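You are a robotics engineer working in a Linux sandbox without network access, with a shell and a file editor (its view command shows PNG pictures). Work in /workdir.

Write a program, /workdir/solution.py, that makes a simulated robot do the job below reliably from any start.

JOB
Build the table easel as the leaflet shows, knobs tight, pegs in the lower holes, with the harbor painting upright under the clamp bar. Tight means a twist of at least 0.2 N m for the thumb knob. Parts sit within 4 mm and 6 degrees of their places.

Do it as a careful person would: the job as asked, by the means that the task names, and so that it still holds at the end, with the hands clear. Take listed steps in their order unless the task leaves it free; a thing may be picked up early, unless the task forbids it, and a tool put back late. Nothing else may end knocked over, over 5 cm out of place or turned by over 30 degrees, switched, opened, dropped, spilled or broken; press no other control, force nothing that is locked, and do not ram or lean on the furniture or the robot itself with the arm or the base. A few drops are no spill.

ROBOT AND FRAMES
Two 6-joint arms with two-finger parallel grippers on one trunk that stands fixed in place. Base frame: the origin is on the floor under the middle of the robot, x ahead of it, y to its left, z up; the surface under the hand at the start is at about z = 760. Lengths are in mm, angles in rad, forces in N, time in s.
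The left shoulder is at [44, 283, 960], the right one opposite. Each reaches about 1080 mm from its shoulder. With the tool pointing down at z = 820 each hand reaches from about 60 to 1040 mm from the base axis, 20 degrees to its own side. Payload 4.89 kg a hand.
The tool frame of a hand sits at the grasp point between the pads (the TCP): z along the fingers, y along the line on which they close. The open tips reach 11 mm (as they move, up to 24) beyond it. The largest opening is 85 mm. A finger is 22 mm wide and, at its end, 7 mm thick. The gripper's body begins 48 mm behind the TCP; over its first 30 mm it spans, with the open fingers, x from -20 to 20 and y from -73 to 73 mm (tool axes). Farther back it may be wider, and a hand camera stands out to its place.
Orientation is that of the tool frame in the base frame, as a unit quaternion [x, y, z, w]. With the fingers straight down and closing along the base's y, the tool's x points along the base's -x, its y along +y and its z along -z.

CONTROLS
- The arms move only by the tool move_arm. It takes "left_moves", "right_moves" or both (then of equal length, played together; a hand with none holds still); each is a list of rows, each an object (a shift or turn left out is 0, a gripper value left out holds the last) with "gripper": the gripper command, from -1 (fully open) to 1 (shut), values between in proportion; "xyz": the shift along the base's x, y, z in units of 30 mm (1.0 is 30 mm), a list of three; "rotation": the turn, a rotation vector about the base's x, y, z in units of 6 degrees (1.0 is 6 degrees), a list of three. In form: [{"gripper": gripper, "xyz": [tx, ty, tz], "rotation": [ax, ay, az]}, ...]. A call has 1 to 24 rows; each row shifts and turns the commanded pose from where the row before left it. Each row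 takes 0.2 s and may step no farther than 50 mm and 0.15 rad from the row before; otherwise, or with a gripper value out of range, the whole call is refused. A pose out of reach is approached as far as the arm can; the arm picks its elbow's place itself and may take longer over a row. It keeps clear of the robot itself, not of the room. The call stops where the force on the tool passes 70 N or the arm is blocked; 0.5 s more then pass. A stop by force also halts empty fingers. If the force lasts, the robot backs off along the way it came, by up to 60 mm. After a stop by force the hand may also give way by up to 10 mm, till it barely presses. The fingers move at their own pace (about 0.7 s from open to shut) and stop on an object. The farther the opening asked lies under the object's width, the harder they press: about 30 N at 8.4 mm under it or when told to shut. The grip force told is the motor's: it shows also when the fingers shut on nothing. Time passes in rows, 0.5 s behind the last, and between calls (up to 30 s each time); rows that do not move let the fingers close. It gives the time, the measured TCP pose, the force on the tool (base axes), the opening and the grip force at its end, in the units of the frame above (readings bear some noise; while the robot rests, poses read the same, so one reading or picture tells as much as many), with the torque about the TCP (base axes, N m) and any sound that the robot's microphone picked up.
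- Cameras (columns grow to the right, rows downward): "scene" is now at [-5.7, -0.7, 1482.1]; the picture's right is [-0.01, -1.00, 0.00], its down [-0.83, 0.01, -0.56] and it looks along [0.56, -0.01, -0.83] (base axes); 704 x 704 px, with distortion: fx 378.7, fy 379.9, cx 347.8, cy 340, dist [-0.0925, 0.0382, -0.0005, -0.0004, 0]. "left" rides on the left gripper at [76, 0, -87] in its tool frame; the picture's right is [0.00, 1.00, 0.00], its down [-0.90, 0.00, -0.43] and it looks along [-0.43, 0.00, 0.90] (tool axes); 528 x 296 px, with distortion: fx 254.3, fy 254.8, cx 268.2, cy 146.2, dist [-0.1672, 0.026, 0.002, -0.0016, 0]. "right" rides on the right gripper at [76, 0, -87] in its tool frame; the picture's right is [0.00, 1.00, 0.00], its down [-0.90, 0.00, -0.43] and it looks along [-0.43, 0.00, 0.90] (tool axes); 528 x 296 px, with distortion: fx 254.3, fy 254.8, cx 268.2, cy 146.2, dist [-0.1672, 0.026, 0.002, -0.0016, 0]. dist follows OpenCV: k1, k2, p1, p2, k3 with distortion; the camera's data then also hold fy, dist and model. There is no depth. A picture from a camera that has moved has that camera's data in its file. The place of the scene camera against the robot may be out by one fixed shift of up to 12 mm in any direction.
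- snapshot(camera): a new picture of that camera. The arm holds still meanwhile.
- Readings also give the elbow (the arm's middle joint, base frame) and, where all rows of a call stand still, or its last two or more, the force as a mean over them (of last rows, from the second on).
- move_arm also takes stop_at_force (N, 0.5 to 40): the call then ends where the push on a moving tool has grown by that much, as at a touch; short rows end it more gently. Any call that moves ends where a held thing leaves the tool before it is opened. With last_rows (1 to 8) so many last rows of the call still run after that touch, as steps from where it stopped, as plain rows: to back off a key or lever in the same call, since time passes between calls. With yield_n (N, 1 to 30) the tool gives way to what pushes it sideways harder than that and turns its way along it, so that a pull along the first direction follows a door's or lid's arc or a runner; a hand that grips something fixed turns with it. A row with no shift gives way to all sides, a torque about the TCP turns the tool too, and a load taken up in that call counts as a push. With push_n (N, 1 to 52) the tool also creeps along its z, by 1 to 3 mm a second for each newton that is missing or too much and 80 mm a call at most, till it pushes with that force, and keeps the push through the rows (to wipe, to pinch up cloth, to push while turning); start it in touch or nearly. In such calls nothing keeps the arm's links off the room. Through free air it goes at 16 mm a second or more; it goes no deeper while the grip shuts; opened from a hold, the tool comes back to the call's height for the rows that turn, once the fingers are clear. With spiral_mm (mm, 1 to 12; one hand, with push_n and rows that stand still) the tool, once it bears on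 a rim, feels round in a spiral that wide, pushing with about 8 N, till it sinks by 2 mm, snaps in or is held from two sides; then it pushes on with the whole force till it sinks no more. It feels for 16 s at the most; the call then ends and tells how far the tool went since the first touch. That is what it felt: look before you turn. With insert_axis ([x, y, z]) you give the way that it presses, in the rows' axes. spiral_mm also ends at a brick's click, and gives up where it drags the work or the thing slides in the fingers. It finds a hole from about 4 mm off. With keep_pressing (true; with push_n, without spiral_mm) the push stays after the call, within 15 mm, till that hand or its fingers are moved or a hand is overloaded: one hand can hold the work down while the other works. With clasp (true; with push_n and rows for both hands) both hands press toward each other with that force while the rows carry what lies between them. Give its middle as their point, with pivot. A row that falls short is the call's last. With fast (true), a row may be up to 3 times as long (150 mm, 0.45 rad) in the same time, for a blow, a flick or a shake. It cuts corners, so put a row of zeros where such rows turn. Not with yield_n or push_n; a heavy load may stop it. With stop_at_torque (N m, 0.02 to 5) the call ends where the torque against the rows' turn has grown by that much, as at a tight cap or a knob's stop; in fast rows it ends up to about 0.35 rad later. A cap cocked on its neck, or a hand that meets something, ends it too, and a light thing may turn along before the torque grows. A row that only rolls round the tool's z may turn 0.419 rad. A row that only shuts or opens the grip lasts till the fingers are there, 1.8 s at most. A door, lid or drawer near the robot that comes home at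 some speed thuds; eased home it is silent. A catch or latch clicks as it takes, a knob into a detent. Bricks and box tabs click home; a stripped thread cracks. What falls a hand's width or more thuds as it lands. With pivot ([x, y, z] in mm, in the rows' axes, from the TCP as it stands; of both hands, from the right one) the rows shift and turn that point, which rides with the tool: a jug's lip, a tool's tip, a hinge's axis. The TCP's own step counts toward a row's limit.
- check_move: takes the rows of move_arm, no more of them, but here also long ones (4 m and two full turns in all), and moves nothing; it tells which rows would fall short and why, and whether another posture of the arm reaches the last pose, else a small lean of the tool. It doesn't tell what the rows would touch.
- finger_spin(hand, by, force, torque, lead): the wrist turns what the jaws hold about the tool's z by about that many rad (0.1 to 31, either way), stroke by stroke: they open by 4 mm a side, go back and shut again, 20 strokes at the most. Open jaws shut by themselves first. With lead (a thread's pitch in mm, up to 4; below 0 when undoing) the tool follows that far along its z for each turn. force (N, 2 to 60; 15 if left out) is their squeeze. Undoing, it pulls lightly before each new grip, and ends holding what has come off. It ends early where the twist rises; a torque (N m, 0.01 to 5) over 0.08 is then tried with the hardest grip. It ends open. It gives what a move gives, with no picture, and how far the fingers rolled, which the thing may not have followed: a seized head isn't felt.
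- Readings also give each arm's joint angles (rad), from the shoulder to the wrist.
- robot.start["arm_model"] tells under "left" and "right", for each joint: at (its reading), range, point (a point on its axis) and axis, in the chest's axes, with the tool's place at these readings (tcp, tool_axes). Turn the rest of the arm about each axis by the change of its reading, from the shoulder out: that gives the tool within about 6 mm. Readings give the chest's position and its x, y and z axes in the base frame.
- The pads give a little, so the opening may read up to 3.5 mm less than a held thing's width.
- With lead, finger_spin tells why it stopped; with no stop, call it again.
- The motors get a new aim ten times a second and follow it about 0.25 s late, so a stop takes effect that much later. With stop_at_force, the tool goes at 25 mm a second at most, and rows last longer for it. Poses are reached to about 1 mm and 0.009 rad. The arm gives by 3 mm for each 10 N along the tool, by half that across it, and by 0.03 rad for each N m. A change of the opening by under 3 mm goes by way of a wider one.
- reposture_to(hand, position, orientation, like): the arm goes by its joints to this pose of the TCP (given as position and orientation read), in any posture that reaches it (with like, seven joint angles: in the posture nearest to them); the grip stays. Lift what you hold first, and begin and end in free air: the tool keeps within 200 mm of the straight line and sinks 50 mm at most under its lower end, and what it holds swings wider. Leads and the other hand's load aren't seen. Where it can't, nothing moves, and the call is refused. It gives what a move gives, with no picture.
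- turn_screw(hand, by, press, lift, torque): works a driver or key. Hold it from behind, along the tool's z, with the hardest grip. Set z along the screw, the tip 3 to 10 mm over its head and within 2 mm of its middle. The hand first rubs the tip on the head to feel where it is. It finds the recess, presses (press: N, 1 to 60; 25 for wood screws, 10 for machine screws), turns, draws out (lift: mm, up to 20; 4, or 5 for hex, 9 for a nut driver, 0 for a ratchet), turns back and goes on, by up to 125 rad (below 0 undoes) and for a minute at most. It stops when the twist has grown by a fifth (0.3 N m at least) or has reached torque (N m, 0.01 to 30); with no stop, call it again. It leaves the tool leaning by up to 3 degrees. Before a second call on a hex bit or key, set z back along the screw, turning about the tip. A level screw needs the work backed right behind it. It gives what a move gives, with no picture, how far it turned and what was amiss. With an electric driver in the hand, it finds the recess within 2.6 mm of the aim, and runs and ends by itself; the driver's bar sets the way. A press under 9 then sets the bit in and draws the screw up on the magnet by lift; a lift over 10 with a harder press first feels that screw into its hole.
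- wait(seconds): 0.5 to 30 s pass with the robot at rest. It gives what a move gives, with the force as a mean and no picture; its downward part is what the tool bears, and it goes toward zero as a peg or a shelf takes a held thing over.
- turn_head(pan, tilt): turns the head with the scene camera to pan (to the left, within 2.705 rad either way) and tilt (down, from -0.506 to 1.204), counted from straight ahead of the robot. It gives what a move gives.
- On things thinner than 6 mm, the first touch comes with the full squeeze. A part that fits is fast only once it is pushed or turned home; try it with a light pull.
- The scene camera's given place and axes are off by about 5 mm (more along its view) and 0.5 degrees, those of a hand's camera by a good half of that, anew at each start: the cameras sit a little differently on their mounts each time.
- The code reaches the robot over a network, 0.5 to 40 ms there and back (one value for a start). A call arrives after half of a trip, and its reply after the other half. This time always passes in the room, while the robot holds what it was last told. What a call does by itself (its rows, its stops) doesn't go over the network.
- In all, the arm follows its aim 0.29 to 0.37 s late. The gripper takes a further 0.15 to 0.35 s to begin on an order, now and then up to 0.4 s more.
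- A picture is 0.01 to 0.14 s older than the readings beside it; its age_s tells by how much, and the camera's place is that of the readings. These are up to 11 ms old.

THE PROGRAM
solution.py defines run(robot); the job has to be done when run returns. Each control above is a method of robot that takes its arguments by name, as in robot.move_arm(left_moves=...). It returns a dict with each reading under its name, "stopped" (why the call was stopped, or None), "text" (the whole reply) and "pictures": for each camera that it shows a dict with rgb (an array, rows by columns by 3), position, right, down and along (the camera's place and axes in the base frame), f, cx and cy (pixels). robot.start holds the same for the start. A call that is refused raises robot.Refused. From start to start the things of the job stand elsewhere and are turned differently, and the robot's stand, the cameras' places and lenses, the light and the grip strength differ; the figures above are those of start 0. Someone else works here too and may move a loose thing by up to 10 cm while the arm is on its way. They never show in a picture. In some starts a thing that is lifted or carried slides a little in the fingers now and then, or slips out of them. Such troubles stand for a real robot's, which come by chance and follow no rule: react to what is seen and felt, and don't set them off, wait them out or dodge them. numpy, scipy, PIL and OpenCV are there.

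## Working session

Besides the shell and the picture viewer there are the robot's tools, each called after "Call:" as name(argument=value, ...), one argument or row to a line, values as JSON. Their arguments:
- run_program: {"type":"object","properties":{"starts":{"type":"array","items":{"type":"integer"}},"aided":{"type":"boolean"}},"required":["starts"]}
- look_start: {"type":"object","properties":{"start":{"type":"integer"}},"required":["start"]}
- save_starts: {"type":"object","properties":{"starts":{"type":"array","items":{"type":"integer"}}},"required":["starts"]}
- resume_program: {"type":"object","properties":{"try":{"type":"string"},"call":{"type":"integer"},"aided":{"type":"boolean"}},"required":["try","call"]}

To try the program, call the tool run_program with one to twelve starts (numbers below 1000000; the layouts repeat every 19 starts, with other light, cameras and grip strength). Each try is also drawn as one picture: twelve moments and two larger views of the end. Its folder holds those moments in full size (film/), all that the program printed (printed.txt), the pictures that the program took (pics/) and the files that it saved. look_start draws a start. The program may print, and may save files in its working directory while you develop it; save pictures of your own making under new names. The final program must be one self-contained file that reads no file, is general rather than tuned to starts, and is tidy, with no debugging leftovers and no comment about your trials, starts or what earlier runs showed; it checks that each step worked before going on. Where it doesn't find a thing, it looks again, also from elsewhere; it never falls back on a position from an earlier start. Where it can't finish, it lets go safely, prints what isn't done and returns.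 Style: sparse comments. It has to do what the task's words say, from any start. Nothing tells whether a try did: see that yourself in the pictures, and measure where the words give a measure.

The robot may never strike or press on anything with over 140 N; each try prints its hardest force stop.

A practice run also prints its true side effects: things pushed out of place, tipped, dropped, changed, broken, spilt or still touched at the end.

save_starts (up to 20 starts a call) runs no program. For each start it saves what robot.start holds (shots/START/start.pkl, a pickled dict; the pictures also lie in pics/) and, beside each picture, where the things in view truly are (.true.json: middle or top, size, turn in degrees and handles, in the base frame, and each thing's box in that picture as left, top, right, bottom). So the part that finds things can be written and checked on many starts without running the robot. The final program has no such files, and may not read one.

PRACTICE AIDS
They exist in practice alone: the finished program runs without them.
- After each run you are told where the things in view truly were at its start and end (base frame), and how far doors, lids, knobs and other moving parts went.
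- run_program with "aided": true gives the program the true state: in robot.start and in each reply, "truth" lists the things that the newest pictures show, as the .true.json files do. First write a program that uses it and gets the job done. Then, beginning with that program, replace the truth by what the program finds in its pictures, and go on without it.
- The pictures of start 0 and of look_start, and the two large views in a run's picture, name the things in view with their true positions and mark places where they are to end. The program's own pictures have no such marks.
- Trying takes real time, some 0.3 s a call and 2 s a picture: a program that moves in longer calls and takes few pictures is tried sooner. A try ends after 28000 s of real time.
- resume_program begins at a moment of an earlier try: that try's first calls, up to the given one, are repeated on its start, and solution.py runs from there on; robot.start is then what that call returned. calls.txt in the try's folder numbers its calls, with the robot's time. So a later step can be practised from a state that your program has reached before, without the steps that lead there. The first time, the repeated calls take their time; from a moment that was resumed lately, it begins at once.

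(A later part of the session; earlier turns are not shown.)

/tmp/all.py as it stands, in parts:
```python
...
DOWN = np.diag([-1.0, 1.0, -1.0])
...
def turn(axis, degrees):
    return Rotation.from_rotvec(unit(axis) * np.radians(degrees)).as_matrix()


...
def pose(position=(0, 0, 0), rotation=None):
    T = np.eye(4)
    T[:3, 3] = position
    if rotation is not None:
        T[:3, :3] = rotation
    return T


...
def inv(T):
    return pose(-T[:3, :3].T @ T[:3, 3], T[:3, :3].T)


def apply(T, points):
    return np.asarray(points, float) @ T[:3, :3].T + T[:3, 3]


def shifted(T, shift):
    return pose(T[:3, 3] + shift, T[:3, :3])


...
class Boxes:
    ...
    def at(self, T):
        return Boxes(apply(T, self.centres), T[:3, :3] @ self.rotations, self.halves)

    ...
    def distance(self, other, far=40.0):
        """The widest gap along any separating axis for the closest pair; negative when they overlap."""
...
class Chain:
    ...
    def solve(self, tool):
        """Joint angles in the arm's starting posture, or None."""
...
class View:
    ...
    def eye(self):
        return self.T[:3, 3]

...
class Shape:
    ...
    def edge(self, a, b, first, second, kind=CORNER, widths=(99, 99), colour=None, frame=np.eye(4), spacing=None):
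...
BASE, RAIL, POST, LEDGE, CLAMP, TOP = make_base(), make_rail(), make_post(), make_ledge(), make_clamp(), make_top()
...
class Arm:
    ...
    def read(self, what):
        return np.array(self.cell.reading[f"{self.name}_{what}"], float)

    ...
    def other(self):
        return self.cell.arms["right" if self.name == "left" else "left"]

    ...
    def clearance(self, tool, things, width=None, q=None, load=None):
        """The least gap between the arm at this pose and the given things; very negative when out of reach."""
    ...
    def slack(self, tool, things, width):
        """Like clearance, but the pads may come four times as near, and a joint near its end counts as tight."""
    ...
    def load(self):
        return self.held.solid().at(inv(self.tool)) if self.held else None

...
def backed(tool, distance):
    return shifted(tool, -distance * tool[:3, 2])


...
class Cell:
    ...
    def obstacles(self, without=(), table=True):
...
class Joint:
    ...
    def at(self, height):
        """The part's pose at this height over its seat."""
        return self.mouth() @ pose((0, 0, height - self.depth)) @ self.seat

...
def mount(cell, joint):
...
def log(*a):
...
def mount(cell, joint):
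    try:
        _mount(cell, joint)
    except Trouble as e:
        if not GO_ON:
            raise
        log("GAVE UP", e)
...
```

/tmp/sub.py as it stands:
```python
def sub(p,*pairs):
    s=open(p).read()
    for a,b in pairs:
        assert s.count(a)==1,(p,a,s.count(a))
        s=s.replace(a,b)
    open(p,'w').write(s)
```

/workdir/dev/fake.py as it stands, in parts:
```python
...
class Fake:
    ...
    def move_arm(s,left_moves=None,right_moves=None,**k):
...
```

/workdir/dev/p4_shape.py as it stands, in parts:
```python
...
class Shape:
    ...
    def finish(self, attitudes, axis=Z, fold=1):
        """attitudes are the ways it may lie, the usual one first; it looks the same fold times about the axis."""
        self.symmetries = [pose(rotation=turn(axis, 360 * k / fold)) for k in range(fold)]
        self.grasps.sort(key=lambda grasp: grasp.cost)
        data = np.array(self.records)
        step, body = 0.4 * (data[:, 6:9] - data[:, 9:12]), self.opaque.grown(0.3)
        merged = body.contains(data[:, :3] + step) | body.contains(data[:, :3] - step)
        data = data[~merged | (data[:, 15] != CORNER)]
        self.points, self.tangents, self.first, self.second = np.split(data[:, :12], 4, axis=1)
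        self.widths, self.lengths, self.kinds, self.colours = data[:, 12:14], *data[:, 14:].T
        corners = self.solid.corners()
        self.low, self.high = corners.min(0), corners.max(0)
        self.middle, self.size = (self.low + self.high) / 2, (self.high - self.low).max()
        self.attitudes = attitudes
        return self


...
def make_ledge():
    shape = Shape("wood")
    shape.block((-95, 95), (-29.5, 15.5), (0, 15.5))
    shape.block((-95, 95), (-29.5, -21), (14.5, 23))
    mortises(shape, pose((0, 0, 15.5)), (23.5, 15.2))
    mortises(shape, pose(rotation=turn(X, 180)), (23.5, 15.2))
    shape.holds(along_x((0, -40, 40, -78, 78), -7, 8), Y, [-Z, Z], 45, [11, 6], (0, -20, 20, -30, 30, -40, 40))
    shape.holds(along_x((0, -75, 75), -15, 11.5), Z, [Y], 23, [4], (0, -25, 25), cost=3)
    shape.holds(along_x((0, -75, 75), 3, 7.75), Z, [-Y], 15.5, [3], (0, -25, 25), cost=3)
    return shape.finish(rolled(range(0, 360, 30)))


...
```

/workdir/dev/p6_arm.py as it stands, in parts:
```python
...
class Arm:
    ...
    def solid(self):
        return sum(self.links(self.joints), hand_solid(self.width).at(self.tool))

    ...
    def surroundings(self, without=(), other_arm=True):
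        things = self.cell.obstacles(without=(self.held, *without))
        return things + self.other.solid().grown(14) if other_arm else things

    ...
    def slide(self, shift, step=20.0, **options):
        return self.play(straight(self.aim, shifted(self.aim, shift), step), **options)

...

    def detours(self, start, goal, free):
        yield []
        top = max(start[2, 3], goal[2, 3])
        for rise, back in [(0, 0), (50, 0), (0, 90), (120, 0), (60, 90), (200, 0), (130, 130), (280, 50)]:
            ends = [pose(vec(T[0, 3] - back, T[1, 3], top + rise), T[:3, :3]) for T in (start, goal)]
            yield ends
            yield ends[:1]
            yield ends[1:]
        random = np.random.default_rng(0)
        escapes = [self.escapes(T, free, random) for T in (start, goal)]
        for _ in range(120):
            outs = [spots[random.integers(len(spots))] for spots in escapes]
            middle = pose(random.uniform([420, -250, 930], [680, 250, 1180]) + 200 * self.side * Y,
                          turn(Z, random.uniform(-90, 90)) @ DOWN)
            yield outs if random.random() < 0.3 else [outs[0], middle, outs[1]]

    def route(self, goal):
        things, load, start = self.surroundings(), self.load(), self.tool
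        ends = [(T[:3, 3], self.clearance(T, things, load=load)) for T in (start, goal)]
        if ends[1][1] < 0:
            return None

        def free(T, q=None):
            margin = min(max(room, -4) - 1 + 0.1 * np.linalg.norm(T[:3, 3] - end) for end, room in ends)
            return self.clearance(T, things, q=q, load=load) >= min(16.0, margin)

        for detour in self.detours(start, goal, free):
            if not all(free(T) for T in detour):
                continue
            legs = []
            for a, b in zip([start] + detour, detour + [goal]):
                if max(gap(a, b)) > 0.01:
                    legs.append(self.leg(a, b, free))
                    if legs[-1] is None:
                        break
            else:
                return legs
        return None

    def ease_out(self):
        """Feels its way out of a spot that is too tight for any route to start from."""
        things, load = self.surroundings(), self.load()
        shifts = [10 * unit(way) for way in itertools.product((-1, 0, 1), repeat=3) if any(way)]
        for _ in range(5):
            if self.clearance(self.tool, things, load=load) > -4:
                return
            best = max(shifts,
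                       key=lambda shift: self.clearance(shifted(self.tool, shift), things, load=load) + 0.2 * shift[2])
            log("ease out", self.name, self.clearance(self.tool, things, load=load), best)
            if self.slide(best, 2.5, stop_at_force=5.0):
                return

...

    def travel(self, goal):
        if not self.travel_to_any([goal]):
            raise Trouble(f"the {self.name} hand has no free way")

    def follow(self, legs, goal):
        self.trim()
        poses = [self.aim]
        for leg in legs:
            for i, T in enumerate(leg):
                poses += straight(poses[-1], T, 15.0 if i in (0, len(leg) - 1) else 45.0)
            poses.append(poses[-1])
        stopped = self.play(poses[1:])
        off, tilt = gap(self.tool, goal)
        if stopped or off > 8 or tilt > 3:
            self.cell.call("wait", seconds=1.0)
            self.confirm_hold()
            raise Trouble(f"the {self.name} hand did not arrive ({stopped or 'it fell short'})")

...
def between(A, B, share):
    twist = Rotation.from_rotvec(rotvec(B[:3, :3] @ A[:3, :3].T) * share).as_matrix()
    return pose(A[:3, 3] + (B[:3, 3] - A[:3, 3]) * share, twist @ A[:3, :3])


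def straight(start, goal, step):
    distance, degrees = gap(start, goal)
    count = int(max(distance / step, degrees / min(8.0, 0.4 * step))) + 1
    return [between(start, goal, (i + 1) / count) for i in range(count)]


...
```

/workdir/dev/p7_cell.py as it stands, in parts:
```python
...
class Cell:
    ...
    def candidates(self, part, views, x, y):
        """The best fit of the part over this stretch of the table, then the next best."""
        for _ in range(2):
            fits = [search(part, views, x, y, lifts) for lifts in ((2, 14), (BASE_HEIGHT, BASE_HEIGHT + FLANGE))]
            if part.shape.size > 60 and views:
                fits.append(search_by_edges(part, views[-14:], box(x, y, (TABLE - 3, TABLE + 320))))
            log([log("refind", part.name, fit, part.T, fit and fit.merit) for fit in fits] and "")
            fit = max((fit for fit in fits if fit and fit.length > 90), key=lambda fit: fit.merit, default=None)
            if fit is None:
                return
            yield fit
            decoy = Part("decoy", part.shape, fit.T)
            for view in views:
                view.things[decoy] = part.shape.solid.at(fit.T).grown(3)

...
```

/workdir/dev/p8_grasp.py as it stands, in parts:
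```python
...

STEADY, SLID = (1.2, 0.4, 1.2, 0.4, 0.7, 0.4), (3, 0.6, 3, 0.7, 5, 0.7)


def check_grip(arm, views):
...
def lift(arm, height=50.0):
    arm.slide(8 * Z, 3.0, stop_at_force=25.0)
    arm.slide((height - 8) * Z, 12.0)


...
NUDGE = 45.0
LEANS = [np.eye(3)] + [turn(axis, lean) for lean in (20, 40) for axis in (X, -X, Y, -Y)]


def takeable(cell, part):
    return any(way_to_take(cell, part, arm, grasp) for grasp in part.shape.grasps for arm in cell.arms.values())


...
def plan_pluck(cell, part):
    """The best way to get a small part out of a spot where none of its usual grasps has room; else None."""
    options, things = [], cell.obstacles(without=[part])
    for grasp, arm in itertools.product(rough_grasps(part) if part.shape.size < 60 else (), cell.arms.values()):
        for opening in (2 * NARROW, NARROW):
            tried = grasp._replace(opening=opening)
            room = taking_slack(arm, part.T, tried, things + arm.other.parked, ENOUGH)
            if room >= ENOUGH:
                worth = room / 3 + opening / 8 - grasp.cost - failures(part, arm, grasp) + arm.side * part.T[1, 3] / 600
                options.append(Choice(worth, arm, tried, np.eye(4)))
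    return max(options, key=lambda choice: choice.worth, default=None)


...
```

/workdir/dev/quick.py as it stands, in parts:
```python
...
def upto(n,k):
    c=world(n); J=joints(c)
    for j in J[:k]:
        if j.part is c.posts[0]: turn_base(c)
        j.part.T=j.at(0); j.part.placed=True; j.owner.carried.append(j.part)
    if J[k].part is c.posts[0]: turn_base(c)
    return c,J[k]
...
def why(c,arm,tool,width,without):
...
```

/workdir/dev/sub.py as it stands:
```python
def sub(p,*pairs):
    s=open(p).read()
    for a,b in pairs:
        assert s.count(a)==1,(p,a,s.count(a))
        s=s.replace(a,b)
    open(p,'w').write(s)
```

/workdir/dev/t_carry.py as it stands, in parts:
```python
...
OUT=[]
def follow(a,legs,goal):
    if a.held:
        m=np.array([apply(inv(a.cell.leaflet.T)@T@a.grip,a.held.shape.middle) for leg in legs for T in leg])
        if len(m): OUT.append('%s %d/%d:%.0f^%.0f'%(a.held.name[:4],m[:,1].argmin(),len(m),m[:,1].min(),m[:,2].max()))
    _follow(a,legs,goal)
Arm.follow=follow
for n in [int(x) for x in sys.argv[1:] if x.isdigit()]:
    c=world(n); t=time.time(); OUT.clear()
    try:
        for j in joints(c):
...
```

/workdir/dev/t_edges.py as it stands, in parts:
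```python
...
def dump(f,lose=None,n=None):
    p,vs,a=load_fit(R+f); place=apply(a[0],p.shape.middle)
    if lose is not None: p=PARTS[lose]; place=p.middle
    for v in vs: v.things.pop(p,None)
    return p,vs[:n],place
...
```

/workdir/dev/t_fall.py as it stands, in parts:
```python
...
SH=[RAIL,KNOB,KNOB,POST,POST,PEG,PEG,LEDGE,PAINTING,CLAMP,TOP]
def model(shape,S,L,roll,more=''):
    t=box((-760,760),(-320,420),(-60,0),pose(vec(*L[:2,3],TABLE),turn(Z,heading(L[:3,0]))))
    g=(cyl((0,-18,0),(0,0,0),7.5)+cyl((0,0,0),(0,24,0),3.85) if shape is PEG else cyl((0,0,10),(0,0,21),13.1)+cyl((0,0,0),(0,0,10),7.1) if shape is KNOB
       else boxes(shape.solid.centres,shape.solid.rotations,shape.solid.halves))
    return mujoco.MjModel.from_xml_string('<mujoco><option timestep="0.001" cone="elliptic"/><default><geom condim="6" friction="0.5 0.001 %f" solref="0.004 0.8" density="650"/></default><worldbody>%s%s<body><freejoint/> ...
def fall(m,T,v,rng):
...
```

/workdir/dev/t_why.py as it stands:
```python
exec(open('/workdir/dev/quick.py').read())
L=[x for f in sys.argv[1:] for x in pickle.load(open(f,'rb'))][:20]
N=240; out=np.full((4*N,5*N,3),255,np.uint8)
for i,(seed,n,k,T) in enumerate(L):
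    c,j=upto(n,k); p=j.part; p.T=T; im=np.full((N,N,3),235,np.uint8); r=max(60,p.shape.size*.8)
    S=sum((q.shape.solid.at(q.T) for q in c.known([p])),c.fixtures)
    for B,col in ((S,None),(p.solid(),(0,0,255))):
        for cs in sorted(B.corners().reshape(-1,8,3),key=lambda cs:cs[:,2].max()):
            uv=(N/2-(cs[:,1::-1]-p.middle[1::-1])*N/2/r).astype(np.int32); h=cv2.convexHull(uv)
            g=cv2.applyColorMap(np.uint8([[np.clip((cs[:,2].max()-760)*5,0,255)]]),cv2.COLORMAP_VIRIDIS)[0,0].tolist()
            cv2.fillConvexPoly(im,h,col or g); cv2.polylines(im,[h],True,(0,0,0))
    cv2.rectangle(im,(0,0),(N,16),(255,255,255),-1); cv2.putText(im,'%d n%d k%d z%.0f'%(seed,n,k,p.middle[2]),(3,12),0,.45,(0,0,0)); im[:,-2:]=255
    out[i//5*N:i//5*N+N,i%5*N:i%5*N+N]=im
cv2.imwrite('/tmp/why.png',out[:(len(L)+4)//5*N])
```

```bash
cd /workdir; export OMP_NUM_THREADS=1
nohup python dev/t_rescue.py /tmp/f_rest.pkl '[1::2]' /tmp/bad_rest2.pkl > /tmp/o4 2>&1 &
python - <<'E'
import json,glob
f=sorted(glob.glob('/workdir/shots/1/**/*.true.json',recursive=True)+glob.glob('/workdir/start0/**/*.true.json',recursive=True)); print(f[:3])
if f: d=json.load(open(f[0])); print(str(d)[:700])
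E
grep -n "truth" dev/*.py | head -5
cat > solution.py <<'E'
import numpy as np
def run(robot):
    r = robot.start
    print(r["time"], r["right_position"], r["right_width"])
    d = np.array([-19.0, 468.0, 54.0])
    w = np.array([.5, .5] + [1] * 20 + [.5, .5]); w /= w.sum()
    r = robot.move_arm(right_moves=[{"xyz": (d * x / 30).tolist()} for x in w])
    print(r["time"], r["right_position"], r["right_width"], r["stopped"])
    for i in range(30):
        r = robot.snapshot(camera="scene")
        t = r.get("truth")
        t = t.get("things", t.get("scene", t)) if isinstance(t, dict) else t
        print(r.get("time"), [str(x)[:90] for x in t if "peg" in str(x)[:60]])
        if i > 8:
            robot.wait(seconds=0.5)
        if i > 18:
            break
E
```

```text
['/workdir/shots/1/pics/000_left.true.json', '/workdir/shots/1/pics/000_right.true.json', '/workdir/shots/1/pics/000_scene.true.json']
{'time_s': 0.0, 'things': [{'name': 'easel base', 'centre': [714.0, 34.0, 779.0], 'size': [260.0, 170.0, 39.0], 'yaw': 177.0, 'tilt': 0, 'foot_top_z': [760.0, 799.0], 'box': [116, 120, 231, 256]}, {'name': 'socket rail', 'centre': [815.0, 341.0, 796.0], 'size': [248.0, 41.0, 55.0], 'yaw': -90.0, 'tilt': 0, 'foot_top_z': [768.0, 823.0], 'box': [284, 226, 413, 268]}, {'name': 'easel post', 'centre': [594.0, 268.0, 771.0], 'size': [240.0, 22.0, 14.0], 'yaw': 93.0, 'tilt': 23, 'foot_top_z': [760.0, 781.0], 'box': [243, 120, 402, 143]}, {'name': 'stop peg', 'centre': [671.0, -314.0, 775.0], 'size': [15.0, 15.0, 42.0], 'yaw': -90.0, 'tilt': 90, 'foot_top_z': [767.0, 784.0], 'box': [3, 161, 17, 182
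dev/base0.py:30:        if name: pickle.dump((pic,r.get('truth')),open(name+'.pkl','wb'))
dev/data.py:17:def truth(s):
dev/t_find.py:9:    tr=truth(s); out=[]
dev/t_find2.py:6:    cams,vs,sc=load_cal(s); tr=truth(s); known=Boxes()
dev/t_knob.py:6:    tr=truth(s); out=[]; t=time.time()
```

Call:
resume_program(
  try="019_start58",
  call=495,
  aided=true,
)

```text
start 58: the program ran to its end; ended at 1275 s after 32 calls; force stops 0; side effects: none; picture: runs/020_start58/film.png
truly, at the start (base frame, mm): easel base middle [714.0, 34.0, 779.0], turned 177.0 degrees; socket rail middle [815.0, 341.0, 796.0], turned -90.0 degrees; easel post middle [594.0, 268.0, 771.0], turned 93.0 degrees; stop peg middle [671.0, -314.0, 775.0], turned -90.0 degrees; easel post middle [688.0, 341.0, 783.0], turned -90.0 degrees; stop peg middle [671.0, -364.0, 775.0], turned -90.0 degrees; easel ledge middle [748.0, 341.0, 787.0], turned -90.0 degrees; harbor painting middle [786.0, -200.0, 782.0], turned -90.0 degrees; clamp bar middle [692.0, -200.0, 780.0], turned -90.0 degrees; top rail middle [633.0, -200.0, 787.0], turned -90.0 degrees; thumb knob middle [615.0, -442.0, 770.0], turned -152.0 degrees; thumb knob middle [773.0, -314.0, 778.0], turned 6.0 degrees; easel knob board middle [728.0, -250.0, 770.0], turned -90.0 degrees; easel post board middle [726.0, 341.0, 768.0], turned -90.0 degrees; empty half pan middle [945.0, -435.0, 767.0], turned -108.0 degrees; watercolour set lid middle [984.0, -325.0, 779.0], turned to -0.0 degrees (shut 0.0, open 184.0)
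truly, at the end (base frame, mm): easel base middle [712.0, 44.0, 779.0], turned -89.0 degrees; socket rail middle [712.0, 43.0, 808.0], turned -89.0 degrees; easel post middle [805.0, 34.0, 785.0], turned -57.0 degrees; stop peg middle [675.0, -314.0, 775.0], turned -85.0 degrees; easel post middle [737.0, -2.0, 912.0], turned -1.0 degrees; easel ledge middle [748.0, 341.0, 787.0], turned -90.0 degrees; harbor painting middle [786.0, -200.0, 782.0], turned -90.0 degrees; clamp bar middle [693.0, -200.0, 780.0], turned -90.0 degrees; top rail middle [634.0, -200.0, 787.0], turned -90.0 degrees; thumb knob middle [709.0, 149.0, 802.0], turned -47.0 degrees; thumb knob middle [714.0, -61.0, 802.0], turned 94.0 degrees; easel post board middle [726.0, 341.0, 768.0], turned -90.0 degrees; easel leaflet middle [972.0, 50.0, 895.0], turned -90.0 degrees; easel knob board middle [728.0, -250.0, 770.0], turned -90.0 degrees
truly, parts that move: watercolour set lid turns from 0 (shut) to 184 (open) degrees: -0 at the start, -0 to -0 on the way, -0 at the end
peg', 'centre': [675.0, -314.0, 775.0], 'size': [15.0, 15.0, 42.0], 'yaw': ", "{'name': 'stop peg', 'centre': [677.0, -367.0, 775.0], 'size': [15.0, 15.0, 42.0], 'yaw': "]
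None ["{'name': 'stop peg', 'centre': [675.0, -314.0, 775.0], 'size': [15.0, 15.0, 42.0], 'yaw': ", "{'name': 'stop peg', 'centre': [677.0, -367.0, 775.0], 'size': [15.0, 15.0, 42.0], 'yaw': "]
None ["{'name': 'stop peg', 'centre': [675.0, -314.0, 775.0], 'size': [15.0, 15.0, 42.0], 'yaw': ", "{'name': 'stop peg', 'centre': [677.0, -367.0, 775.0], 'size': [15.0, 15.0, 42.0], 'yaw': "]
None ["{'name': 'stop peg', 'centre': [675.0, -314.0, 775.0], 'size': [15.0, 15.0, 42.0], 'yaw': ", "{'name': 'stop peg', 'centre': [677.0, -367.0, 775.0], 'size': [15.0, 15.0, 42.0], 'yaw': "]
None ["{'name': 'stop peg', 'centre': [675.0, -314.0, 775.0], 'size': [15.0, 15.0, 42.0], 'yaw': ", "{'name': 'stop peg', 'centre': [677.0, -367.0, 775.0], 'size': [15.0, 15.0, 42.0], 'yaw': "]
None ["{'name': 'stop peg', 'centre': [675.0, -314.0, 775.0], 'size': [15.0, 15.0, 42.0], 'yaw': ", "{'name': 'stop peg', 'centre': [677.0, -367.0, 775.0], 'size': [15.0, 15.0, 42.0], 'yaw': "]
None ["{'name': 'stop peg', 'centre': [675.0, -314.0, 775.0], 'size': [15.0, 15.0, 42.0], 'yaw': ", "{'name': 'stop peg', 'centre': [677.0, -367.0, 775.0], 'size': [15.0, 15.0, 42.0], 'yaw': "]
None ["{'name': 'stop peg', 'centre': [675.0, -314.0, 775.0], 'size': [15.0, 15.0, 42.0], 'yaw': ", "{'name': 'stop peg', 'centre': [677.0, -367.0, 775.0], 'size': [15.0, 15.0, 42.0], 'yaw': "]
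None ["{'name': 'stop peg', 'centre': [675.0, -314.0, 775.0], 'size': [15.0, 15.0, 42.0], 'yaw': ", "{'name': 'stop peg', 'centre': [677.0, -367.0, 775.0], 'size': [15.0, 15.0, 42.0], 'yaw': "]
None ["{'name': 'stop peg', 'centre': [675.0, -314.0, 775.0], 'size': [15.0, 15.0, 42.0], 'yaw': ", "{'name': 'stop peg', 'centre': [677.0, -367.0, 775.0], 'size': [15.0, 15.0, 42.0], 'yaw': "]
None ["{'name': 'stop peg', 'centre': [675.0, -314.0, 775.0], 'size': [15.0, 15.0, 42.0], 'yaw': ", "{'name': 'stop peg', 'centre': [677.0, -367.0, 775.0], 'size': [15.0, 15.0, 42.0], 'yaw': "]
None ["{'name': 'stop peg', 'centre': [675.0, -314.0, 775.0], 'size': [15.0, 15.0, 42.0], 'yaw': ", "{'name': 'stop peg', 'centre': [677.0, -367.0, 775.0], 'size': [15.0, 15.0, 42.0], 'yaw': "]
None ["{'name': 'stop peg', 'centre': [675.0, -314.0, 775.0], 'size': [15.0, 15.0, 42.0], 'yaw': ", "{'name': 'stop peg', 'centre': [677.0, -367.0, 775.0], 'size': [15.0, 15.0, 42.0], 'yaw': "]
```

```bash
cd /workdir; cp dev/final_v1.py solution.py; head -4 runs/020_start58/printed.txt | cut -c1-250; diff <(head -495 runs/020_start58/calls.txt) <(head -495 runs/019_start58/calls.txt) | head -8; tail -n +2 /tmp/o3; cat /tmp/o4
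```

```text
1257.2 [644.0, -362.0, 845.5] 0.0
1262.6 [625.0, 106.7, 900.6] 0.0 None
None ["{'name': 'stop peg', 'centre': [675.0, -314.0, 775.0], 'size': [15.0, 15.0, 42.0], 'yaw': ", "{'name': 'stop peg', 'centre': [677.0, -367.0, 775.0], 'size': [15.0, 15.0, 42.0], 'yaw': "]
None ["{'name': 'stop peg', 'centre': [675.0, -314.0, 775.0], 'size': [15.0, 15.0, 42.0], 'yaw': ", "{'name': 'stop peg', 'centre': [677.0, -367.0, 775.0], 'size': [15.0, 15.0, 42.0], 'yaw': "]
4c4
< 4 8.9 s move_arm
---
> 4 9.0 s move_arm
11c11
< 11 21.5 s wait
---
> 11 21.6 s wait
24 1 9 clamp bar FAIL [847.  27. 768.] base [ 30. 142. -12.]  ['the clamp bar cannot be grasped where it lies.'] 103s
38 4 10 top rail FAIL [854. -52. 774.] base [101. 125.  -4.]  ['the top rail cannot be grasped where it lies.'] 84s
76 12 9 clamp bar ok [ 731. -146.  783.] base [143. -15.   3.] nudge hand_over [] 18s
102 16 8 painting ok [766.  11. 935.] base [ -0.  17. 156.] follow_up [] 1s
112 17 4 post FAIL [819.  -6. 790.] base [72. 68. 11.] hand_over set_down:post set_down:post ['the post cannot be handed over.', 'the right hand cannot make way.', 'there is no place to put the post down.'] 68s
114 17 7 ledge FAIL [823.  75. 851.] base [-8. 73. 71.] hand_over set_down:ledge set_down:ledge ['the ledge cannot be handed over.', 'the left hand cannot make way.', 'there is no place to put the ledge down.'] 41s
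132 18 10 top rail FAIL [809. -28. 774.] base [-24. 152.  -6.]  ['the top rail cannot be grasped where it lies.'] 96s
Counter({('post', 'ok'): 19, ('socket rail', 'ok'): 10, ('ledge', 'ok'): 9, ('painting', 'ok'): 9, ('clamp bar', 'ok'): 9, ('top rail', 'ok'): 6, ('top rail', 'FAIL'): 2, ('clamp bar', 'FAIL'): 1, ('post', 'FAIL'): 1, ('ledge', 'FAIL'): 1})
13 0 10 top rail FAIL [803.  79. 771.] base [-57. 154.  -9.]  ['the top rail cannot be grasped where it lies.'] 81s
65 11 10 top rail FAIL [805. -26. 771.] base [ 76. 100.  -9.]  ['the top rail cannot be grasped where it lies.'] 54s
79 12 10 top rail FAIL [859.  55. 771.] base [-57. 115.  -9.]  ['the top rail cannot be grasped where it lies.'] 75s
85 14 7 ledge FAIL [845. 181. 768.] base [-72. 124. -11.] nudge nudge nudge barred5 nudge nudge nudge nudge barred10 ['the ledge could not be taken.', 'the ledge cannot be grasped where it lies.'] 120s
87 14 8 painting ok [623. 196. 778.] base [-91. -97.  -1.] nudge [] 9s
105 16 10 top rail FAIL [ 856. -100.  774.] base [112. 104.  -5.]  ['the top rail cannot be grasped where it lies.'] 91s
113 17 7 ledge FAIL 'timeout' [581.  30. 768.] base [  35. -170.  -10.] nudge nudge nudge nudge nudge barred27 nudge nudge set_down:top rail ['the ledge could not be taken.'] 200s
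Counter({('post', 'ok'): 19, ('socket rail', 'ok'): 10, ('clamp bar', 'ok'): 10, ('ledge', 'ok'): 8, ('painting', 'ok'): 8, ('top rail', 'ok'): 6, ('top rail', 'FAIL'): 4, ('ledge', 'FAIL'): 2})
```

```bash
cd /workdir; export OMP_NUM_THREADS=1
cat > /tmp/w2.py <<'E'
exec(open('/workdir/dev/quick.py').read())
for seed,n,k,T in [x for f in sys.argv[1:] for x in pickle.load(open(f,'rb'))]:
    c,j=upto(n,k); p=j.part; p.T=T; opts=[]
    for a in c.arms.values():
        th=c.obstacles(without=[p])+a.other.parked
        for g in p.shape.grasps:
            for S in p.shape.symmetries:
                tool=p.T@S@g.T
                if tool[2,2]>0: continue
                st=[(tool,g.width+6),(backed(tool,25),g.width+6),(backed(tool,60),85),(shifted(tool,50*Z),g.width)]
                v=[min(a.slack(t,th,w),a.clearance(t,th,round(w))+3) for t,w in st]; i=int(np.argmin(v)); opts.append((v[i],a,st[i],i))
    opts.sort(key=lambda o:-o[0])
    print(seed,n,p.name,'base',apply(inv(c.base.T),p.middle).round(),'leaf',apply(inv(c.leaflet.T),p.middle).round())
    for v,a,(t,w),i in opts[:2]: print('    %.1f'%v,a.name,'st',i,t[:3,2].round(1),why(c,a,t,w,[p]))
E
python /tmp/w2.py /tmp/bad_rest.pkl /tmp/bad_rest2.pkl; python dev/t_why.py /tmp/bad_rest.pkl /tmp/bad_rest2.pkl
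```

```text
24 1 clamp bar base [ 30. 142. -12.] leaf [ 31. -27.   5.]
    -43.7 left st 0 [-0.2 -0.3 -1. ] margin 0.56 | self 40 | pads-leaf -10.9 | link-leaf -16.4 | w1-post4 12.3 | w1-painting6 14.8
    -43.7 left st 0 [-0.2 -0.3 -1. ] margin 0.56 | self 40 | pads-leaf -10.9 | link-leaf -16.4 | w1-post4 12.3 | w1-painting6 14.8
38 4 top rail base [101. 125.  -4.] leaf [ 95. -21.  14.]
    -8.4 right st 0 [-0.1  0.4 -0.9] margin 0.67 | self 40 | pads-leaf -2.1 | link-leaf -6.2
    -8.4 right st 0 [-0.1  0.4 -0.9] margin 0.67 | self 40 | pads-leaf -2.1 | link-leaf -6.2
112 17 post base [72. 68. 11.] leaf [ 52. -57.  31.]
    13.7 right st 0 [ 0.  0. -1.] margin 0.68 | self 40
    13.7 right st 0 [ 0.  0. -1.] margin 0.68 | self 40
114 17 ledge base [-8. 73. 71.] leaf [-29. -53.  91.]
    5.1 left st 3 [ 0.  -0.9 -0.3] margin 0.17 | self 40 | link-post3 5.1
    5.1 left st 3 [ 0.  -0.9 -0.3] margin 0.17 | self 40 | link-post3 5.1
132 18 top rail base [-24. 152.  -6.] leaf [-23. -17.  12.]
    -43.3 left st 0 [-0.  0. -1.] margin 0.34 | self 40 | pads-leaf -10.8 | link-leaf -8.9 | fore-clamp bar5 2.5 | fore-painting6 14.2 | w1-post3 3.0 | w1-post4 -32.1 | w1-clamp bar5 -17.5 | w1-painting6 -0.9 | w2-post3 5.0 | w2-post4 8.3 | w2-clamp bar5 -8.3 | w2-painting6 15.2
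    -43.3 right st 0 [-0.  0. -1.] margin 0.85 | self 40 | pads-leaf -10.8 | link-leaf -8.9 | w1-post3 -34.8 | w1-clamp bar5 -17.0 | w1-painting6 -0.4 | w2-post3 -8.9 | w2-clamp bar5 -8.5 | w2-painting6 13.7
13 0 top rail base [-57. 154.  -9.] leaf [-78. -24.  10.]
    -6.3 left st 0 [ 0.  -0.3 -0.9] margin 0.79 | self 40 | pads-leaf -1.6 | link-leaf -0.1
    -6.3 left st 0 [ 0.  -0.3 -0.9] margin 0.79 | self 40 | pads-leaf -1.6 | link-leaf -0.1
65 11 top rail base [ 76. 100.  -9.] leaf [ 76. -21.  10.]
    -33.6 right st 0 [ 0.   0.6 -0.8] margin 0.67 | self 40 | pads-leaf -8.4 | pads-base0 -8.0 | link-leaf -10.5
    -33.6 right st 0 [ 0.   0.6 -0.8] margin 0.67 | self 40 | pads-leaf -8.4 | pads-base0 -8.0 | link-leaf -10.5
79 12 top rail base [-57. 115.  -9.] leaf [-49. -19.  12.]
    -35.5 right st 0 [-0.  0. -1.] margin 0.26 | self 40 | pads-leaf -8.9 | pads-base0 -1.1 | link-leaf -7.7 | fore-post3 7.7 | fore-clamp bar5 -7.7 | fore-painting6 2.4 | w1-post3 -26.8 | w1-post4 -3.4 | w1-clamp bar5 -13.0 | w1-painting6 3.4 | w2-post3 -24.6 | w2-post4 -1.4 | w2-clamp bar5 -10.9 | w2-painting6 5.4
    -35.5 right st 0 [-0.  0. -1.] margin 0.26 | self 40 | pads-leaf -8.9 | pads-base0 -1.1 | link-leaf -7.7 | fore-post3 7.7 | fore-clamp bar5 -7.7 | fore-painting6 2.4 | w1-post3 -26.8 | w1-post4 -3.4 | w1-clamp bar5 -13.0 | w1-painting6 3.4 | w2-post3 -24.6 | w2-post4 -1.4 | w2-clamp bar5 -10.9 | w2-painting6 5.4
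85 14 ledge base [-72. 124. -11.] leaf [-90. -34.   7.]
    1.6 left st 0 [ 0.2  0.  -1. ] margin 0.85 | self 40 | pads-table 0.4
    1.6 left st 0 [ 0.2  0.  -1. ] margin 0.85 | self 40 | pads-table 0.4
105 16 top rail base [112. 104.  -5.] leaf [ 93. -17.  14.]
    -35.7 right st 0 [ 0.  0. -1.] margin 0.54 | self 40 | pads-leaf -8.9 | pads-base0 -7.5 | link-leaf -7.3 | w1-post3 -19.1 | w1-clamp bar5 -14.6 | w1-painting6 1.8 | w2-post3 -23.3 | w2-clamp bar5 -12.5 | w2-painting6 3.8
    -35.7 right st 0 [ 0.  0. -1.] margin 0.54 | self 40 | pads-leaf -8.9 | pads-base0 -7.5 | link-leaf -7.3 | w1-post3 -19.3 | w1-clamp bar5 -14.6 | w1-painting6 1.8 | w2-post3 -23.3 | w2-clamp bar5 -12.5 | w2-painting6 3.8
113 17 ledge base [  35. -170.  -10.] leaf [  18. -295.    8.]
    1.6 left st 0 [ 0.2  0.  -1. ] margin 0.76 | self 40 | pads-table 0.4
    1.6 left st 0 [ 0.2  0.  -1. ] margin 0.84 | self 40 | pads-table 0.4
```

View /tmp/why.png

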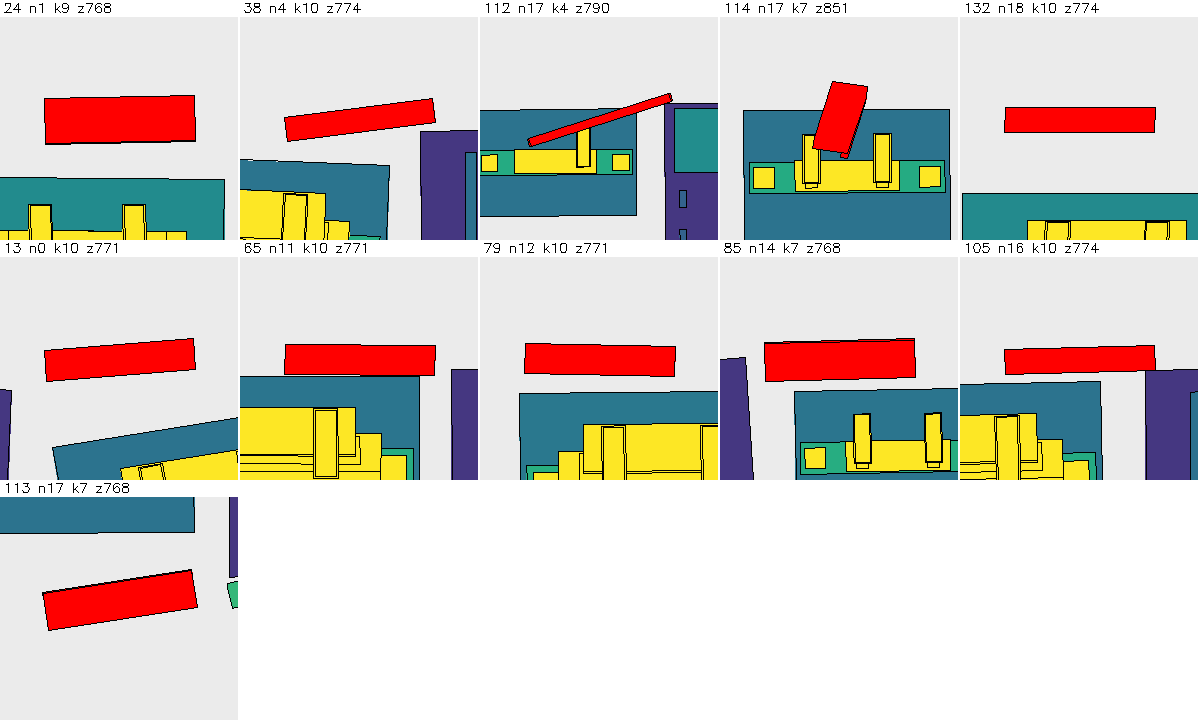

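```bash
cd /workdir; export OMP_NUM_THREADS=1
python - <<'E'
exec(open('dev/sub.py').read())
sub('dev/p4_shape.py',('''[-Z, Z], 45, [11, 6], (0,''','''[-Z, Z], 45, [11, 6, 1], (0,'''))
sub('dev/p6_arm.py',
('''                poses += straight(poses[-1], T, 15.0 if i in (0, len(leg) - 1) else 45.0)
''','''                poses += straight(poses[-1], T, 15.0 if self.held or i in (0, len(leg) - 1) else 45.0)
'''),
('''    def detours(self, start, goal, free):
        yield []
''','''    def detours(self, start, goal, free):
        if self.held and self.held.shape.small and goal[2, 3] > start[2, 3] + 20:
            late = between(start, goal, 0.75)
            yield [shifted(late, (start[2, 3] - late[2, 3]) * Z)]
        yield []
'''))
sub('dev/p4_shape.py',('''        self.attitudes = attitudes
''','''        self.attitudes, self.small = attitudes, self.size < 60
'''))
sub('dev/p7_cell.py',('if part.shape.size > 60 and views:','if views and not part.shape.small:'))
sub('dev/p8_grasp.py',('if part.shape.size < 60 else','if part.shape.small else'))
E
grep -n "size [<>]" dev/p*.py
cat > /tmp/w3.py <<'E'
exec(open('/workdir/dev/quick.py').read())
def hand_over(c,a,*x):
    p=a.held; th=a.surroundings(); print(p.name,a.name,'clear',a.clearance(a.tool,th,load=a.load()),'load',p.solid().distance(th),a.tool[:3,3],a.tool[:3,2],a.joints,why(c,a,a.tool,a.width,[p]))
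    for d in (Y,-Y,Z,X,-X): print(d,[round(a.clearance(shifted(a.tool,s*d),th,load=a.load())) for s in range(20,260,30)])
    print([ (T[:3,3].round(),round(a.clearance(T@inv(a.grip),th,load=a.load())),a.chain.solve(T@inv(a.grip))) for T in x[1]])
    raise KeyError
for seed,n,k,T in pickle.load(open('/tmp/bad_rest.pkl','rb')):
    if seed not in (112,114): continue
    c,j=upto(n,k); p=j.part; p.T=T
    try: mount(c,j)
    except KeyError: pass
E
python /tmp/w3.py & python - <<'E'
import pickle
pickle.dump([x for x in pickle.load(open('/tmp/bad_rest2.pkl','rb')) if x[2]==7],open('/tmp/x.pkl','wb'))
E
python dev/t_rescue.py /tmp/x.pkl '[:]' /tmp/y.pkl; wait
```

```text
dev/p4_shape.py:87:        self.attitudes, self.small = attitudes, self.size < 60
dev/p5_fit.py:183:    frame = turn(Z, heading(along)) @ turn(Y, (angle_between(along, Z) - 90) * (shape.size > 60))
post right clear 4.764135319835905 load 4.764135319835914 [828.32 -34.41 857.89] [-0.15  0.48 -0.87] [0.17 1.02 0.83 1.77 1.05 1.4 ] margin 0.68 | self 40
[0. 1. 0.] [4, 7, -6, -8, -2, -100, -100, -100]
[-0. -1. -0.] [5, 4, 4, 5, 17, 17, 32, 32]
[0. 0. 1.] [16, 14, 13, 7, 1, -5, -1, -100]
[1. 0. 0.] [18, -9, -100, -100, -100, -100, -100, -100]
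[-1. -0. -0.] [-2, -18, -3, 17, 32, 32, 32, 32]
[(array([616., 158., 847.]), 32, array([0.31, 0.7 , 1.68, 3.28, 0.78, 0.12])), (array([686., -75., 881.]), 32, array([ 0.12,  0.37,  1.92,  3.13,  1.11, -0.1 ])), (array([658.,  -6., 865.]), 32, array([ 0.1 ,  0.49,  1.83,  3.02,  0.76, -0.28])), (array([686., 311., 899.]), 32, array([0.44, 0.99, 0.99, 2.92, 0.82, 0.34]))]
ledge left clear -9.239868730100973 load -9.239868730101009 [827.11 109.21 909.72] [ 0.04 -0.95 -0.32] [-0.07  0.9   1.29  2.1   0.32  1.05] margin 0.17 | self 40 | link-post3 5.1
[0. 1. 0.] [-13, -11, 18, 23, 23, 23, 27, 32]
[-0. -1. -0.] [-3, -19, -17, -13, -19, -31, -37, -65]
[0. 0. 1.] [-9, -8, -3, -3, 8, 20, 30, 32]
[1. 0. 0.] [5, -21, -48, -75, -72, -100, -100, -100]
[-1. -0. -0.] [-7, -12, -13, -23, 6, 31, 32, 32]
[(array([729., 319., 909.]), 32, array([-0.14,  0.82,  0.89,  1.15,  1.37,  1.33])), (array([706., 257., 917.]), 31, array([0.07, 0.68, 1.09, 1.41, 1.63, 1.76])), (array([669.,  87., 973.]), 32, array([0.24, 0.69, 0.95, 1.28, 1.41, 1.42])), (array([670., 207., 958.]), 32, array([-0.17,  0.61,  1.29,  1.19,  0.84,  1.51]))]
Counter({('ledge', 'ok'): 2})
```

```bash
cd /workdir; export OMP_NUM_THREADS=1
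python - <<'E'
exec(open('dev/sub.py').read())
s=open('dev/p6_arm.py').read()
a=s.index('    def ease_out(self):'); b=s.index('    def travel(self, goal):')
s=s[:a]+'''    def ease_out(self, least):
        """Feels its way out of a spot that has less room than this; tells whether it moved."""
        things, load, exits = self.surroundings(), self.load(), []
        if self.clearance(self.tool, things, load=load) > least:
            return False
        for way in (unit(way) for way in itertools.product((-1, 0, 1), repeat=3) if any(way)):
            squeeze = 0.0
            for distance in range(10, 240, 10):
                room = self.clearance(shifted(self.tool, distance * way), things, load=load)
                squeeze += 1 - 0.3 * way[2] + max(0.0, 3 - room)
                if room > least:
                    exits.append((squeeze, distance * way))
                    break
        log("ease out", self.name, least, min(exits, key=lambda option: option[0], default=[0])[-1])
        if exits:
            self.slide(min(exits, key=lambda option: option[0])[1], 2.5, stop_at_force=5.0)
        return bool(exits)

    def take_route(self, goals):
        for goal in goals[:8]:
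            legs = self.route(goal)
            if legs is not None:
                self.follow(legs, goal)
                return True
        return False

    def travel_to_any(self, goals):
        """Goes to the first of the goals to which there is a free way; tells whether there was one."""
        self.ease_out(-4)
        return self.take_route(goals) or self.ease_out(15) and self.take_route(goals)

'''+s[b:]
open('dev/p6_arm.py','w').write(s)
sub('dev/p8_grasp.py',
('''LEANS = [np.eye(3)] + [turn(axis, lean) for lean in (20, 40) for axis in (X, -X, Y, -Y)]
''',''),
('''(3, 0.6, 3, 0.7, 5, 0.7)
''','''(3, 0.6, 3, 0.7, 5, 0.7)
LEANS = [np.eye(3)] + [turn(axis, lean) for lean in (20, 40) for axis in (X, -X, Y, -Y)]
'''),
('''    arm.slide(8 * Z, 3.0, stop_at_force=25.0)
    arm.slide((height - 8) * Z, 12.0)
''','''    """Lifts straight up, or aslant where something overhangs."""
    things, load = arm.surroundings(), arm.load()
    up = max((lean @ Z for lean in LEANS[:5]),
             key=lambda way: min(0.0, arm.clearance(shifted(arm.tool, height * way), things, load=load)))
    arm.slide(8 * up, 3.0, stop_at_force=25.0)
    arm.slide((height - 8) * up, 12.0)
'''))
E
cat > /tmp/w4.py <<'E'
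exec(open('/workdir/dev/quick.py').read())
for seed,n,k,T in [x for f in sys.argv[1:] for x in pickle.load(open(f,'rb')) if x[2]>8]:
    c,j=upto(n,k); p=j.part; out=[]
    for s in (6,12,18,25,32):
        p.T=shifted(T,-s*X); r=''
        for p.leeway in (0,4): r+='TF'[not takeable(c,p)]
        out.append('%d:%s(%.0f)'%(s,r,p.solid().distance(BASE.solid.at(c.base.T)+c.fixtures)))
    print(seed,n,p.name,out,flush=True)
E
python /tmp/w4.py /tmp/bad_rest.pkl /tmp/bad_rest2.pkl & python - <<'E'
import pickle
pickle.dump([x for x in pickle.load(open('/tmp/bad_rest.pkl','rb')) if x[0] in (112,114)],open('/tmp/x.pkl','wb'))
E
python dev/t_rescue.py /tmp/x.pkl '[:]' /tmp/y.pkl; wait
```

```text
24 1 clamp bar ['6:FF(27)', '12:FF(21)', '18:FF(15)', '25:FT(8)', '32:FF(1)']
38 4 top rail ['6:FF(-0)', '12:FT(-6)', '18:FF(-8)', '25:FF(-8)', '32:FF(-14)']
112 17 4 post FAIL [819.  -6. 790.] base [72. 68. 11.] hand_over set_down:post set_down:post ['the post cannot be handed over.', 'the right hand cannot make way.', 'there is no place to put the post down.'] 75s
132 18 top rail ['6:FF(40)', '12:FF(40)', '18:TT(38)', '25:TT(31)', '32:TT(24)']
13 0 top rail ['6:TT(32)', '12:TT(31)', '18:TT(31)', '25:TT(25)', '32:TT(18)']
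Counter({('post', 'FAIL'): 1, ('ledge', 'ok'): 1})
65 11 top rail ['6:FF(-5)', '12:FF(-11)', '18:FF(-17)', '25:FF(-20)', '32:FF(-20)']
79 12 top rail ['6:FF(8)', '12:FF(2)', '18:FF(-4)', '25:FF(-11)', '32:FF(-18)']
105 16 top rail ['6:FF(-6)', '12:FF(-8)', '18:FF(-10)', '25:FF(-17)', '32:FF(-19)']
```

```bash
cd /workdir; export OMP_NUM_THREADS=1
cat > /tmp/w3.py <<'E'
exec(open('/workdir/dev/quick.py').read())
VERBOSE=('ease out',)
def hand_over(c,a,*x):
    a.ease_out(15)
    p=a.held; th=a.surroundings(); print(p.name,a.name,'clear',a.clearance(a.tool,th,load=a.load()),'load',p.solid().distance(th),a.tool[:3,3],a.tool[:3,2],a.joints,why(c,a,a.tool,a.width,[p]))
    for d in (Y,-Y,Z,X,-X): print(d,[round(a.clearance(shifted(a.tool,s*d),th,load=a.load())) for s in range(20,260,30)])
    raise KeyError
for seed,n,k,T in pickle.load(open('/tmp/bad_rest.pkl','rb')):
    if seed not in (112,): continue
    c,j=upto(n,k); p=j.part; p.T=T
    try: mount(c,j)
    except KeyError: pass
E
python /tmp/w3.py
```

```text
[22 0s] ease out right 15 [ 0.  0. 20.]
post right clear 16.049395693691636 load 21.65733743609068 [828.32 -34.41 877.89] [-0.15  0.48 -0.87] [0.17 1.   0.81 1.73 1.05 1.4 ] margin 0.66 | self 40
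[0. 1. 0.] [-1, 3, -9, -12, 3, -100, -100, -100]
[-0. -1. -0.] [19, 10, 3, 14, 32, 32, 32, 32]
[0. 0. 1.] [15, 15, 9, 3, -3, -6, 18, -100]
[1. 0. 0.] [23, 1, -100, -100, -100, -100, -100, -100]
[-1. -0. -0.] [6, -16, 12, 26, 32, 32, 32, 32]
```

```bash
cd /workdir; export OMP_NUM_THREADS=1
python - <<'E'
exec(open('dev/sub.py').read())
sub('dev/p6_arm.py',('self.ease_out(15)','self.ease_out(28)'))
E
python dev/t_rescue.py /tmp/x.pkl '[:]' /tmp/y.pkl &
cat > /tmp/w5.py <<'E'
exec(open('/workdir/dev/t_fall.py').read())
P=pickle.load(open('/tmp/p_rest.pkl','rb')); rng=np.random.default_rng(1)
for (n,k),(rec,S,L) in P.items():
    if k!=8: continue
    m=model(SH[k],S,L,1e-4); o=[]
    for i in np.linspace(4,len(rec)-2,9).astype(int):
        f=sum(fall(m,rec[i],2*(rec[i+1]-rec[i])[:3,3],rng) is None for _ in range(4)); x=apply(inv(L),rec[i][:3,3])
        o.append('%.0f^%.0f%s'%(x[1],x[2],'*'*f))
    print(n,' '.join(o))
E
python /tmp/w5.py; wait
```

```text
0 -89^79 -129^140 -181^205 -213^274* -194^304* -173^285 -160^274 -152^272 -150^189
1 -89^76 -105^171 -148^155 -187^146* -276^265*** -254^240** -243^222** -241^220 -149^189
4 -92^80 -215^225 -261^221* -298^235*** -327^259**** -206^167 -188^239 -149^226* -125^190
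7 -91^78 -223^233 -265^219*** -306^241**** -300^231**** -207^223 -187^275 -155^273 -149^190
11 -96^99 -139^112 -195^139 -223^198 -212^252 -184^304* -142^281 -113^272 -104^190
12 -89^81 -193^226 -218^222* -245^265* -219^260* -256^253 -229^227* -208^226 -114^194
14 -95^97 -187^228 -223^245* -274^264** -212^272* -304^268**** -287^239* -232^220 -140^189
16 -89^79 -104^132 -119^174 -129^215 -136^261 -127^284 -120^265 -111^271 -107^190
17 -90^88 -184^171 -231^154 -263^170** -273^185*** -206^230 -176^239 -135^228 -108^192
18 -92^79 -106^132 -120^174 -130^219 -147^252* -225^236* -236^212* -241^222 -149^191
Counter({('post', 'ok'): 1, ('ledge', 'ok'): 1})
```

```bash
cd /workdir; export OMP_NUM_THREADS=1
python - <<'E'
exec(open('dev/sub.py').read())
sub('dev/p6_arm.py',
('''    def route(self, goal):
        things, load, start = self.surroundings(), self.load(), self.tool
''','''    def outreach(self, tool):
        """How far the load would be from the leaflet toward the table's front edge."""
        return -apply(inv(self.cell.leaflet.T) @ tool @ self.grip, self.held.shape.middle)[1] if self.held else 0.0

    def route(self, goal, brink):
        things, load, start = self.surroundings(), self.load(), self.tool
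        brink = max(brink, self.outreach(start) + 15, self.outreach(goal) + 15)
'''),
('''            return self.clearance(T, things, q=q, load=load) >= min(16.0, margin)
''','''            return self.outreach(T) < brink and self.clearance(T, things, q=q, load=load) >= min(16.0, margin)
'''),
('''        for goal in goals[:8]:
            legs = self.route(goal)
''','''        """A load is kept well inside the table if that can be done."""
        for brink, goal in itertools.product((215, 250, np.inf) if self.held else [np.inf], goals[:8]):
            legs = self.route(goal, brink)
'''),
('''            middle = pose(random.uniform([420, -250, 930], [680, 250, 1180]) + 200 * self.side * Y,
                          turn(Z, random.uniform(-90, 90)) @ DOWN)
''','''            middle = pose(random.uniform([420, -250, 930], [680, 250, 1180]) + 200 * self.side * Y,
                          turn(Z, random.uniform(-90, 90)) @ DOWN)
            if self.held:
                middle = pose(middle[:3, 3] + (150, 80 * self.side, -40), (start, middle, goal)[attempt % 3][:3, :3])
'''),
('''        for _ in range(120):
            outs''','''        for attempt in range(120):
            outs'''))
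sub('dev/t_carry.py',("""        if len(m): OUT.append('%s %d/%d:%.0f^%.0f'%(a.held.name[:4],m[:,1].argmin(),len(m),m[:,1].min(),m[:,2].max()))
""","""        if len(m) and (m[:,1].min()<min(-215,m[0,1]-20) or time.time()-T0[0]>3 or m[:,2].max()>340): OUT.append('%s %d/%d:%.0f^%.0f %.0fs'%(a.held.name[:4],m[:,1].argmin(),len(m),m[:,1].min(),m[:,2].max(),time.time()-T0[0]))
"""),("Arm.follow=follow","""Arm.follow=follow
T0=[0]; _tr=Arm.take_route
def tr(a,g): T0[0]=time.time(); return _tr(a,g)
Arm.take_route=tr"""))
E
timeout 570 python dev/t_carry.py 1 4 7 12 > /tmp/o1 & timeout 570 python dev/t_carry.py 14 17 18 13 > /tmp/o2; wait; cat /tmp/o1 /tmp/o2
```

```text
   set down base [706.  57. 827.]
   handover painting [ 688. -158.  912.]
1 56 knob 14/15:-267^84 0s | peg 21/22:-224^113 0s
   handover painting [670. 188. 902.]
4 48 pain 67/71:-219^166 0s
   set down base [707.  51. 826.]
   handover painting [ 697. -243.  932.]
7 55 knob 16/17:-269^86 0s
   handover painting [714. 188. 974.]
   handover top rail [ 685. -257.  937.]
12 51 pain 8/49:-177^507 0s
   handover painting [ 675.  268. 1037.]
   handover clamp bar [ 761. -248.  905.]
14 62 pain 37/43:-212^393 0s | clam 7/52:-117^349 0s
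   handover painting [670. 192. 900.]
17 59 pain 31/35:-219^236 1s
   set down base [657. -52. 827.]
   handover painting [ 693. -238. 1013.]
18 51 pain 29/37:-155^376 0s
   set down knob [789. -11. 835.]
   handover knob [ 661.  208. 1032.]
   handover painting [ 680. -253.  994.]
13 63 knob 27/28:-220^266 0s
```

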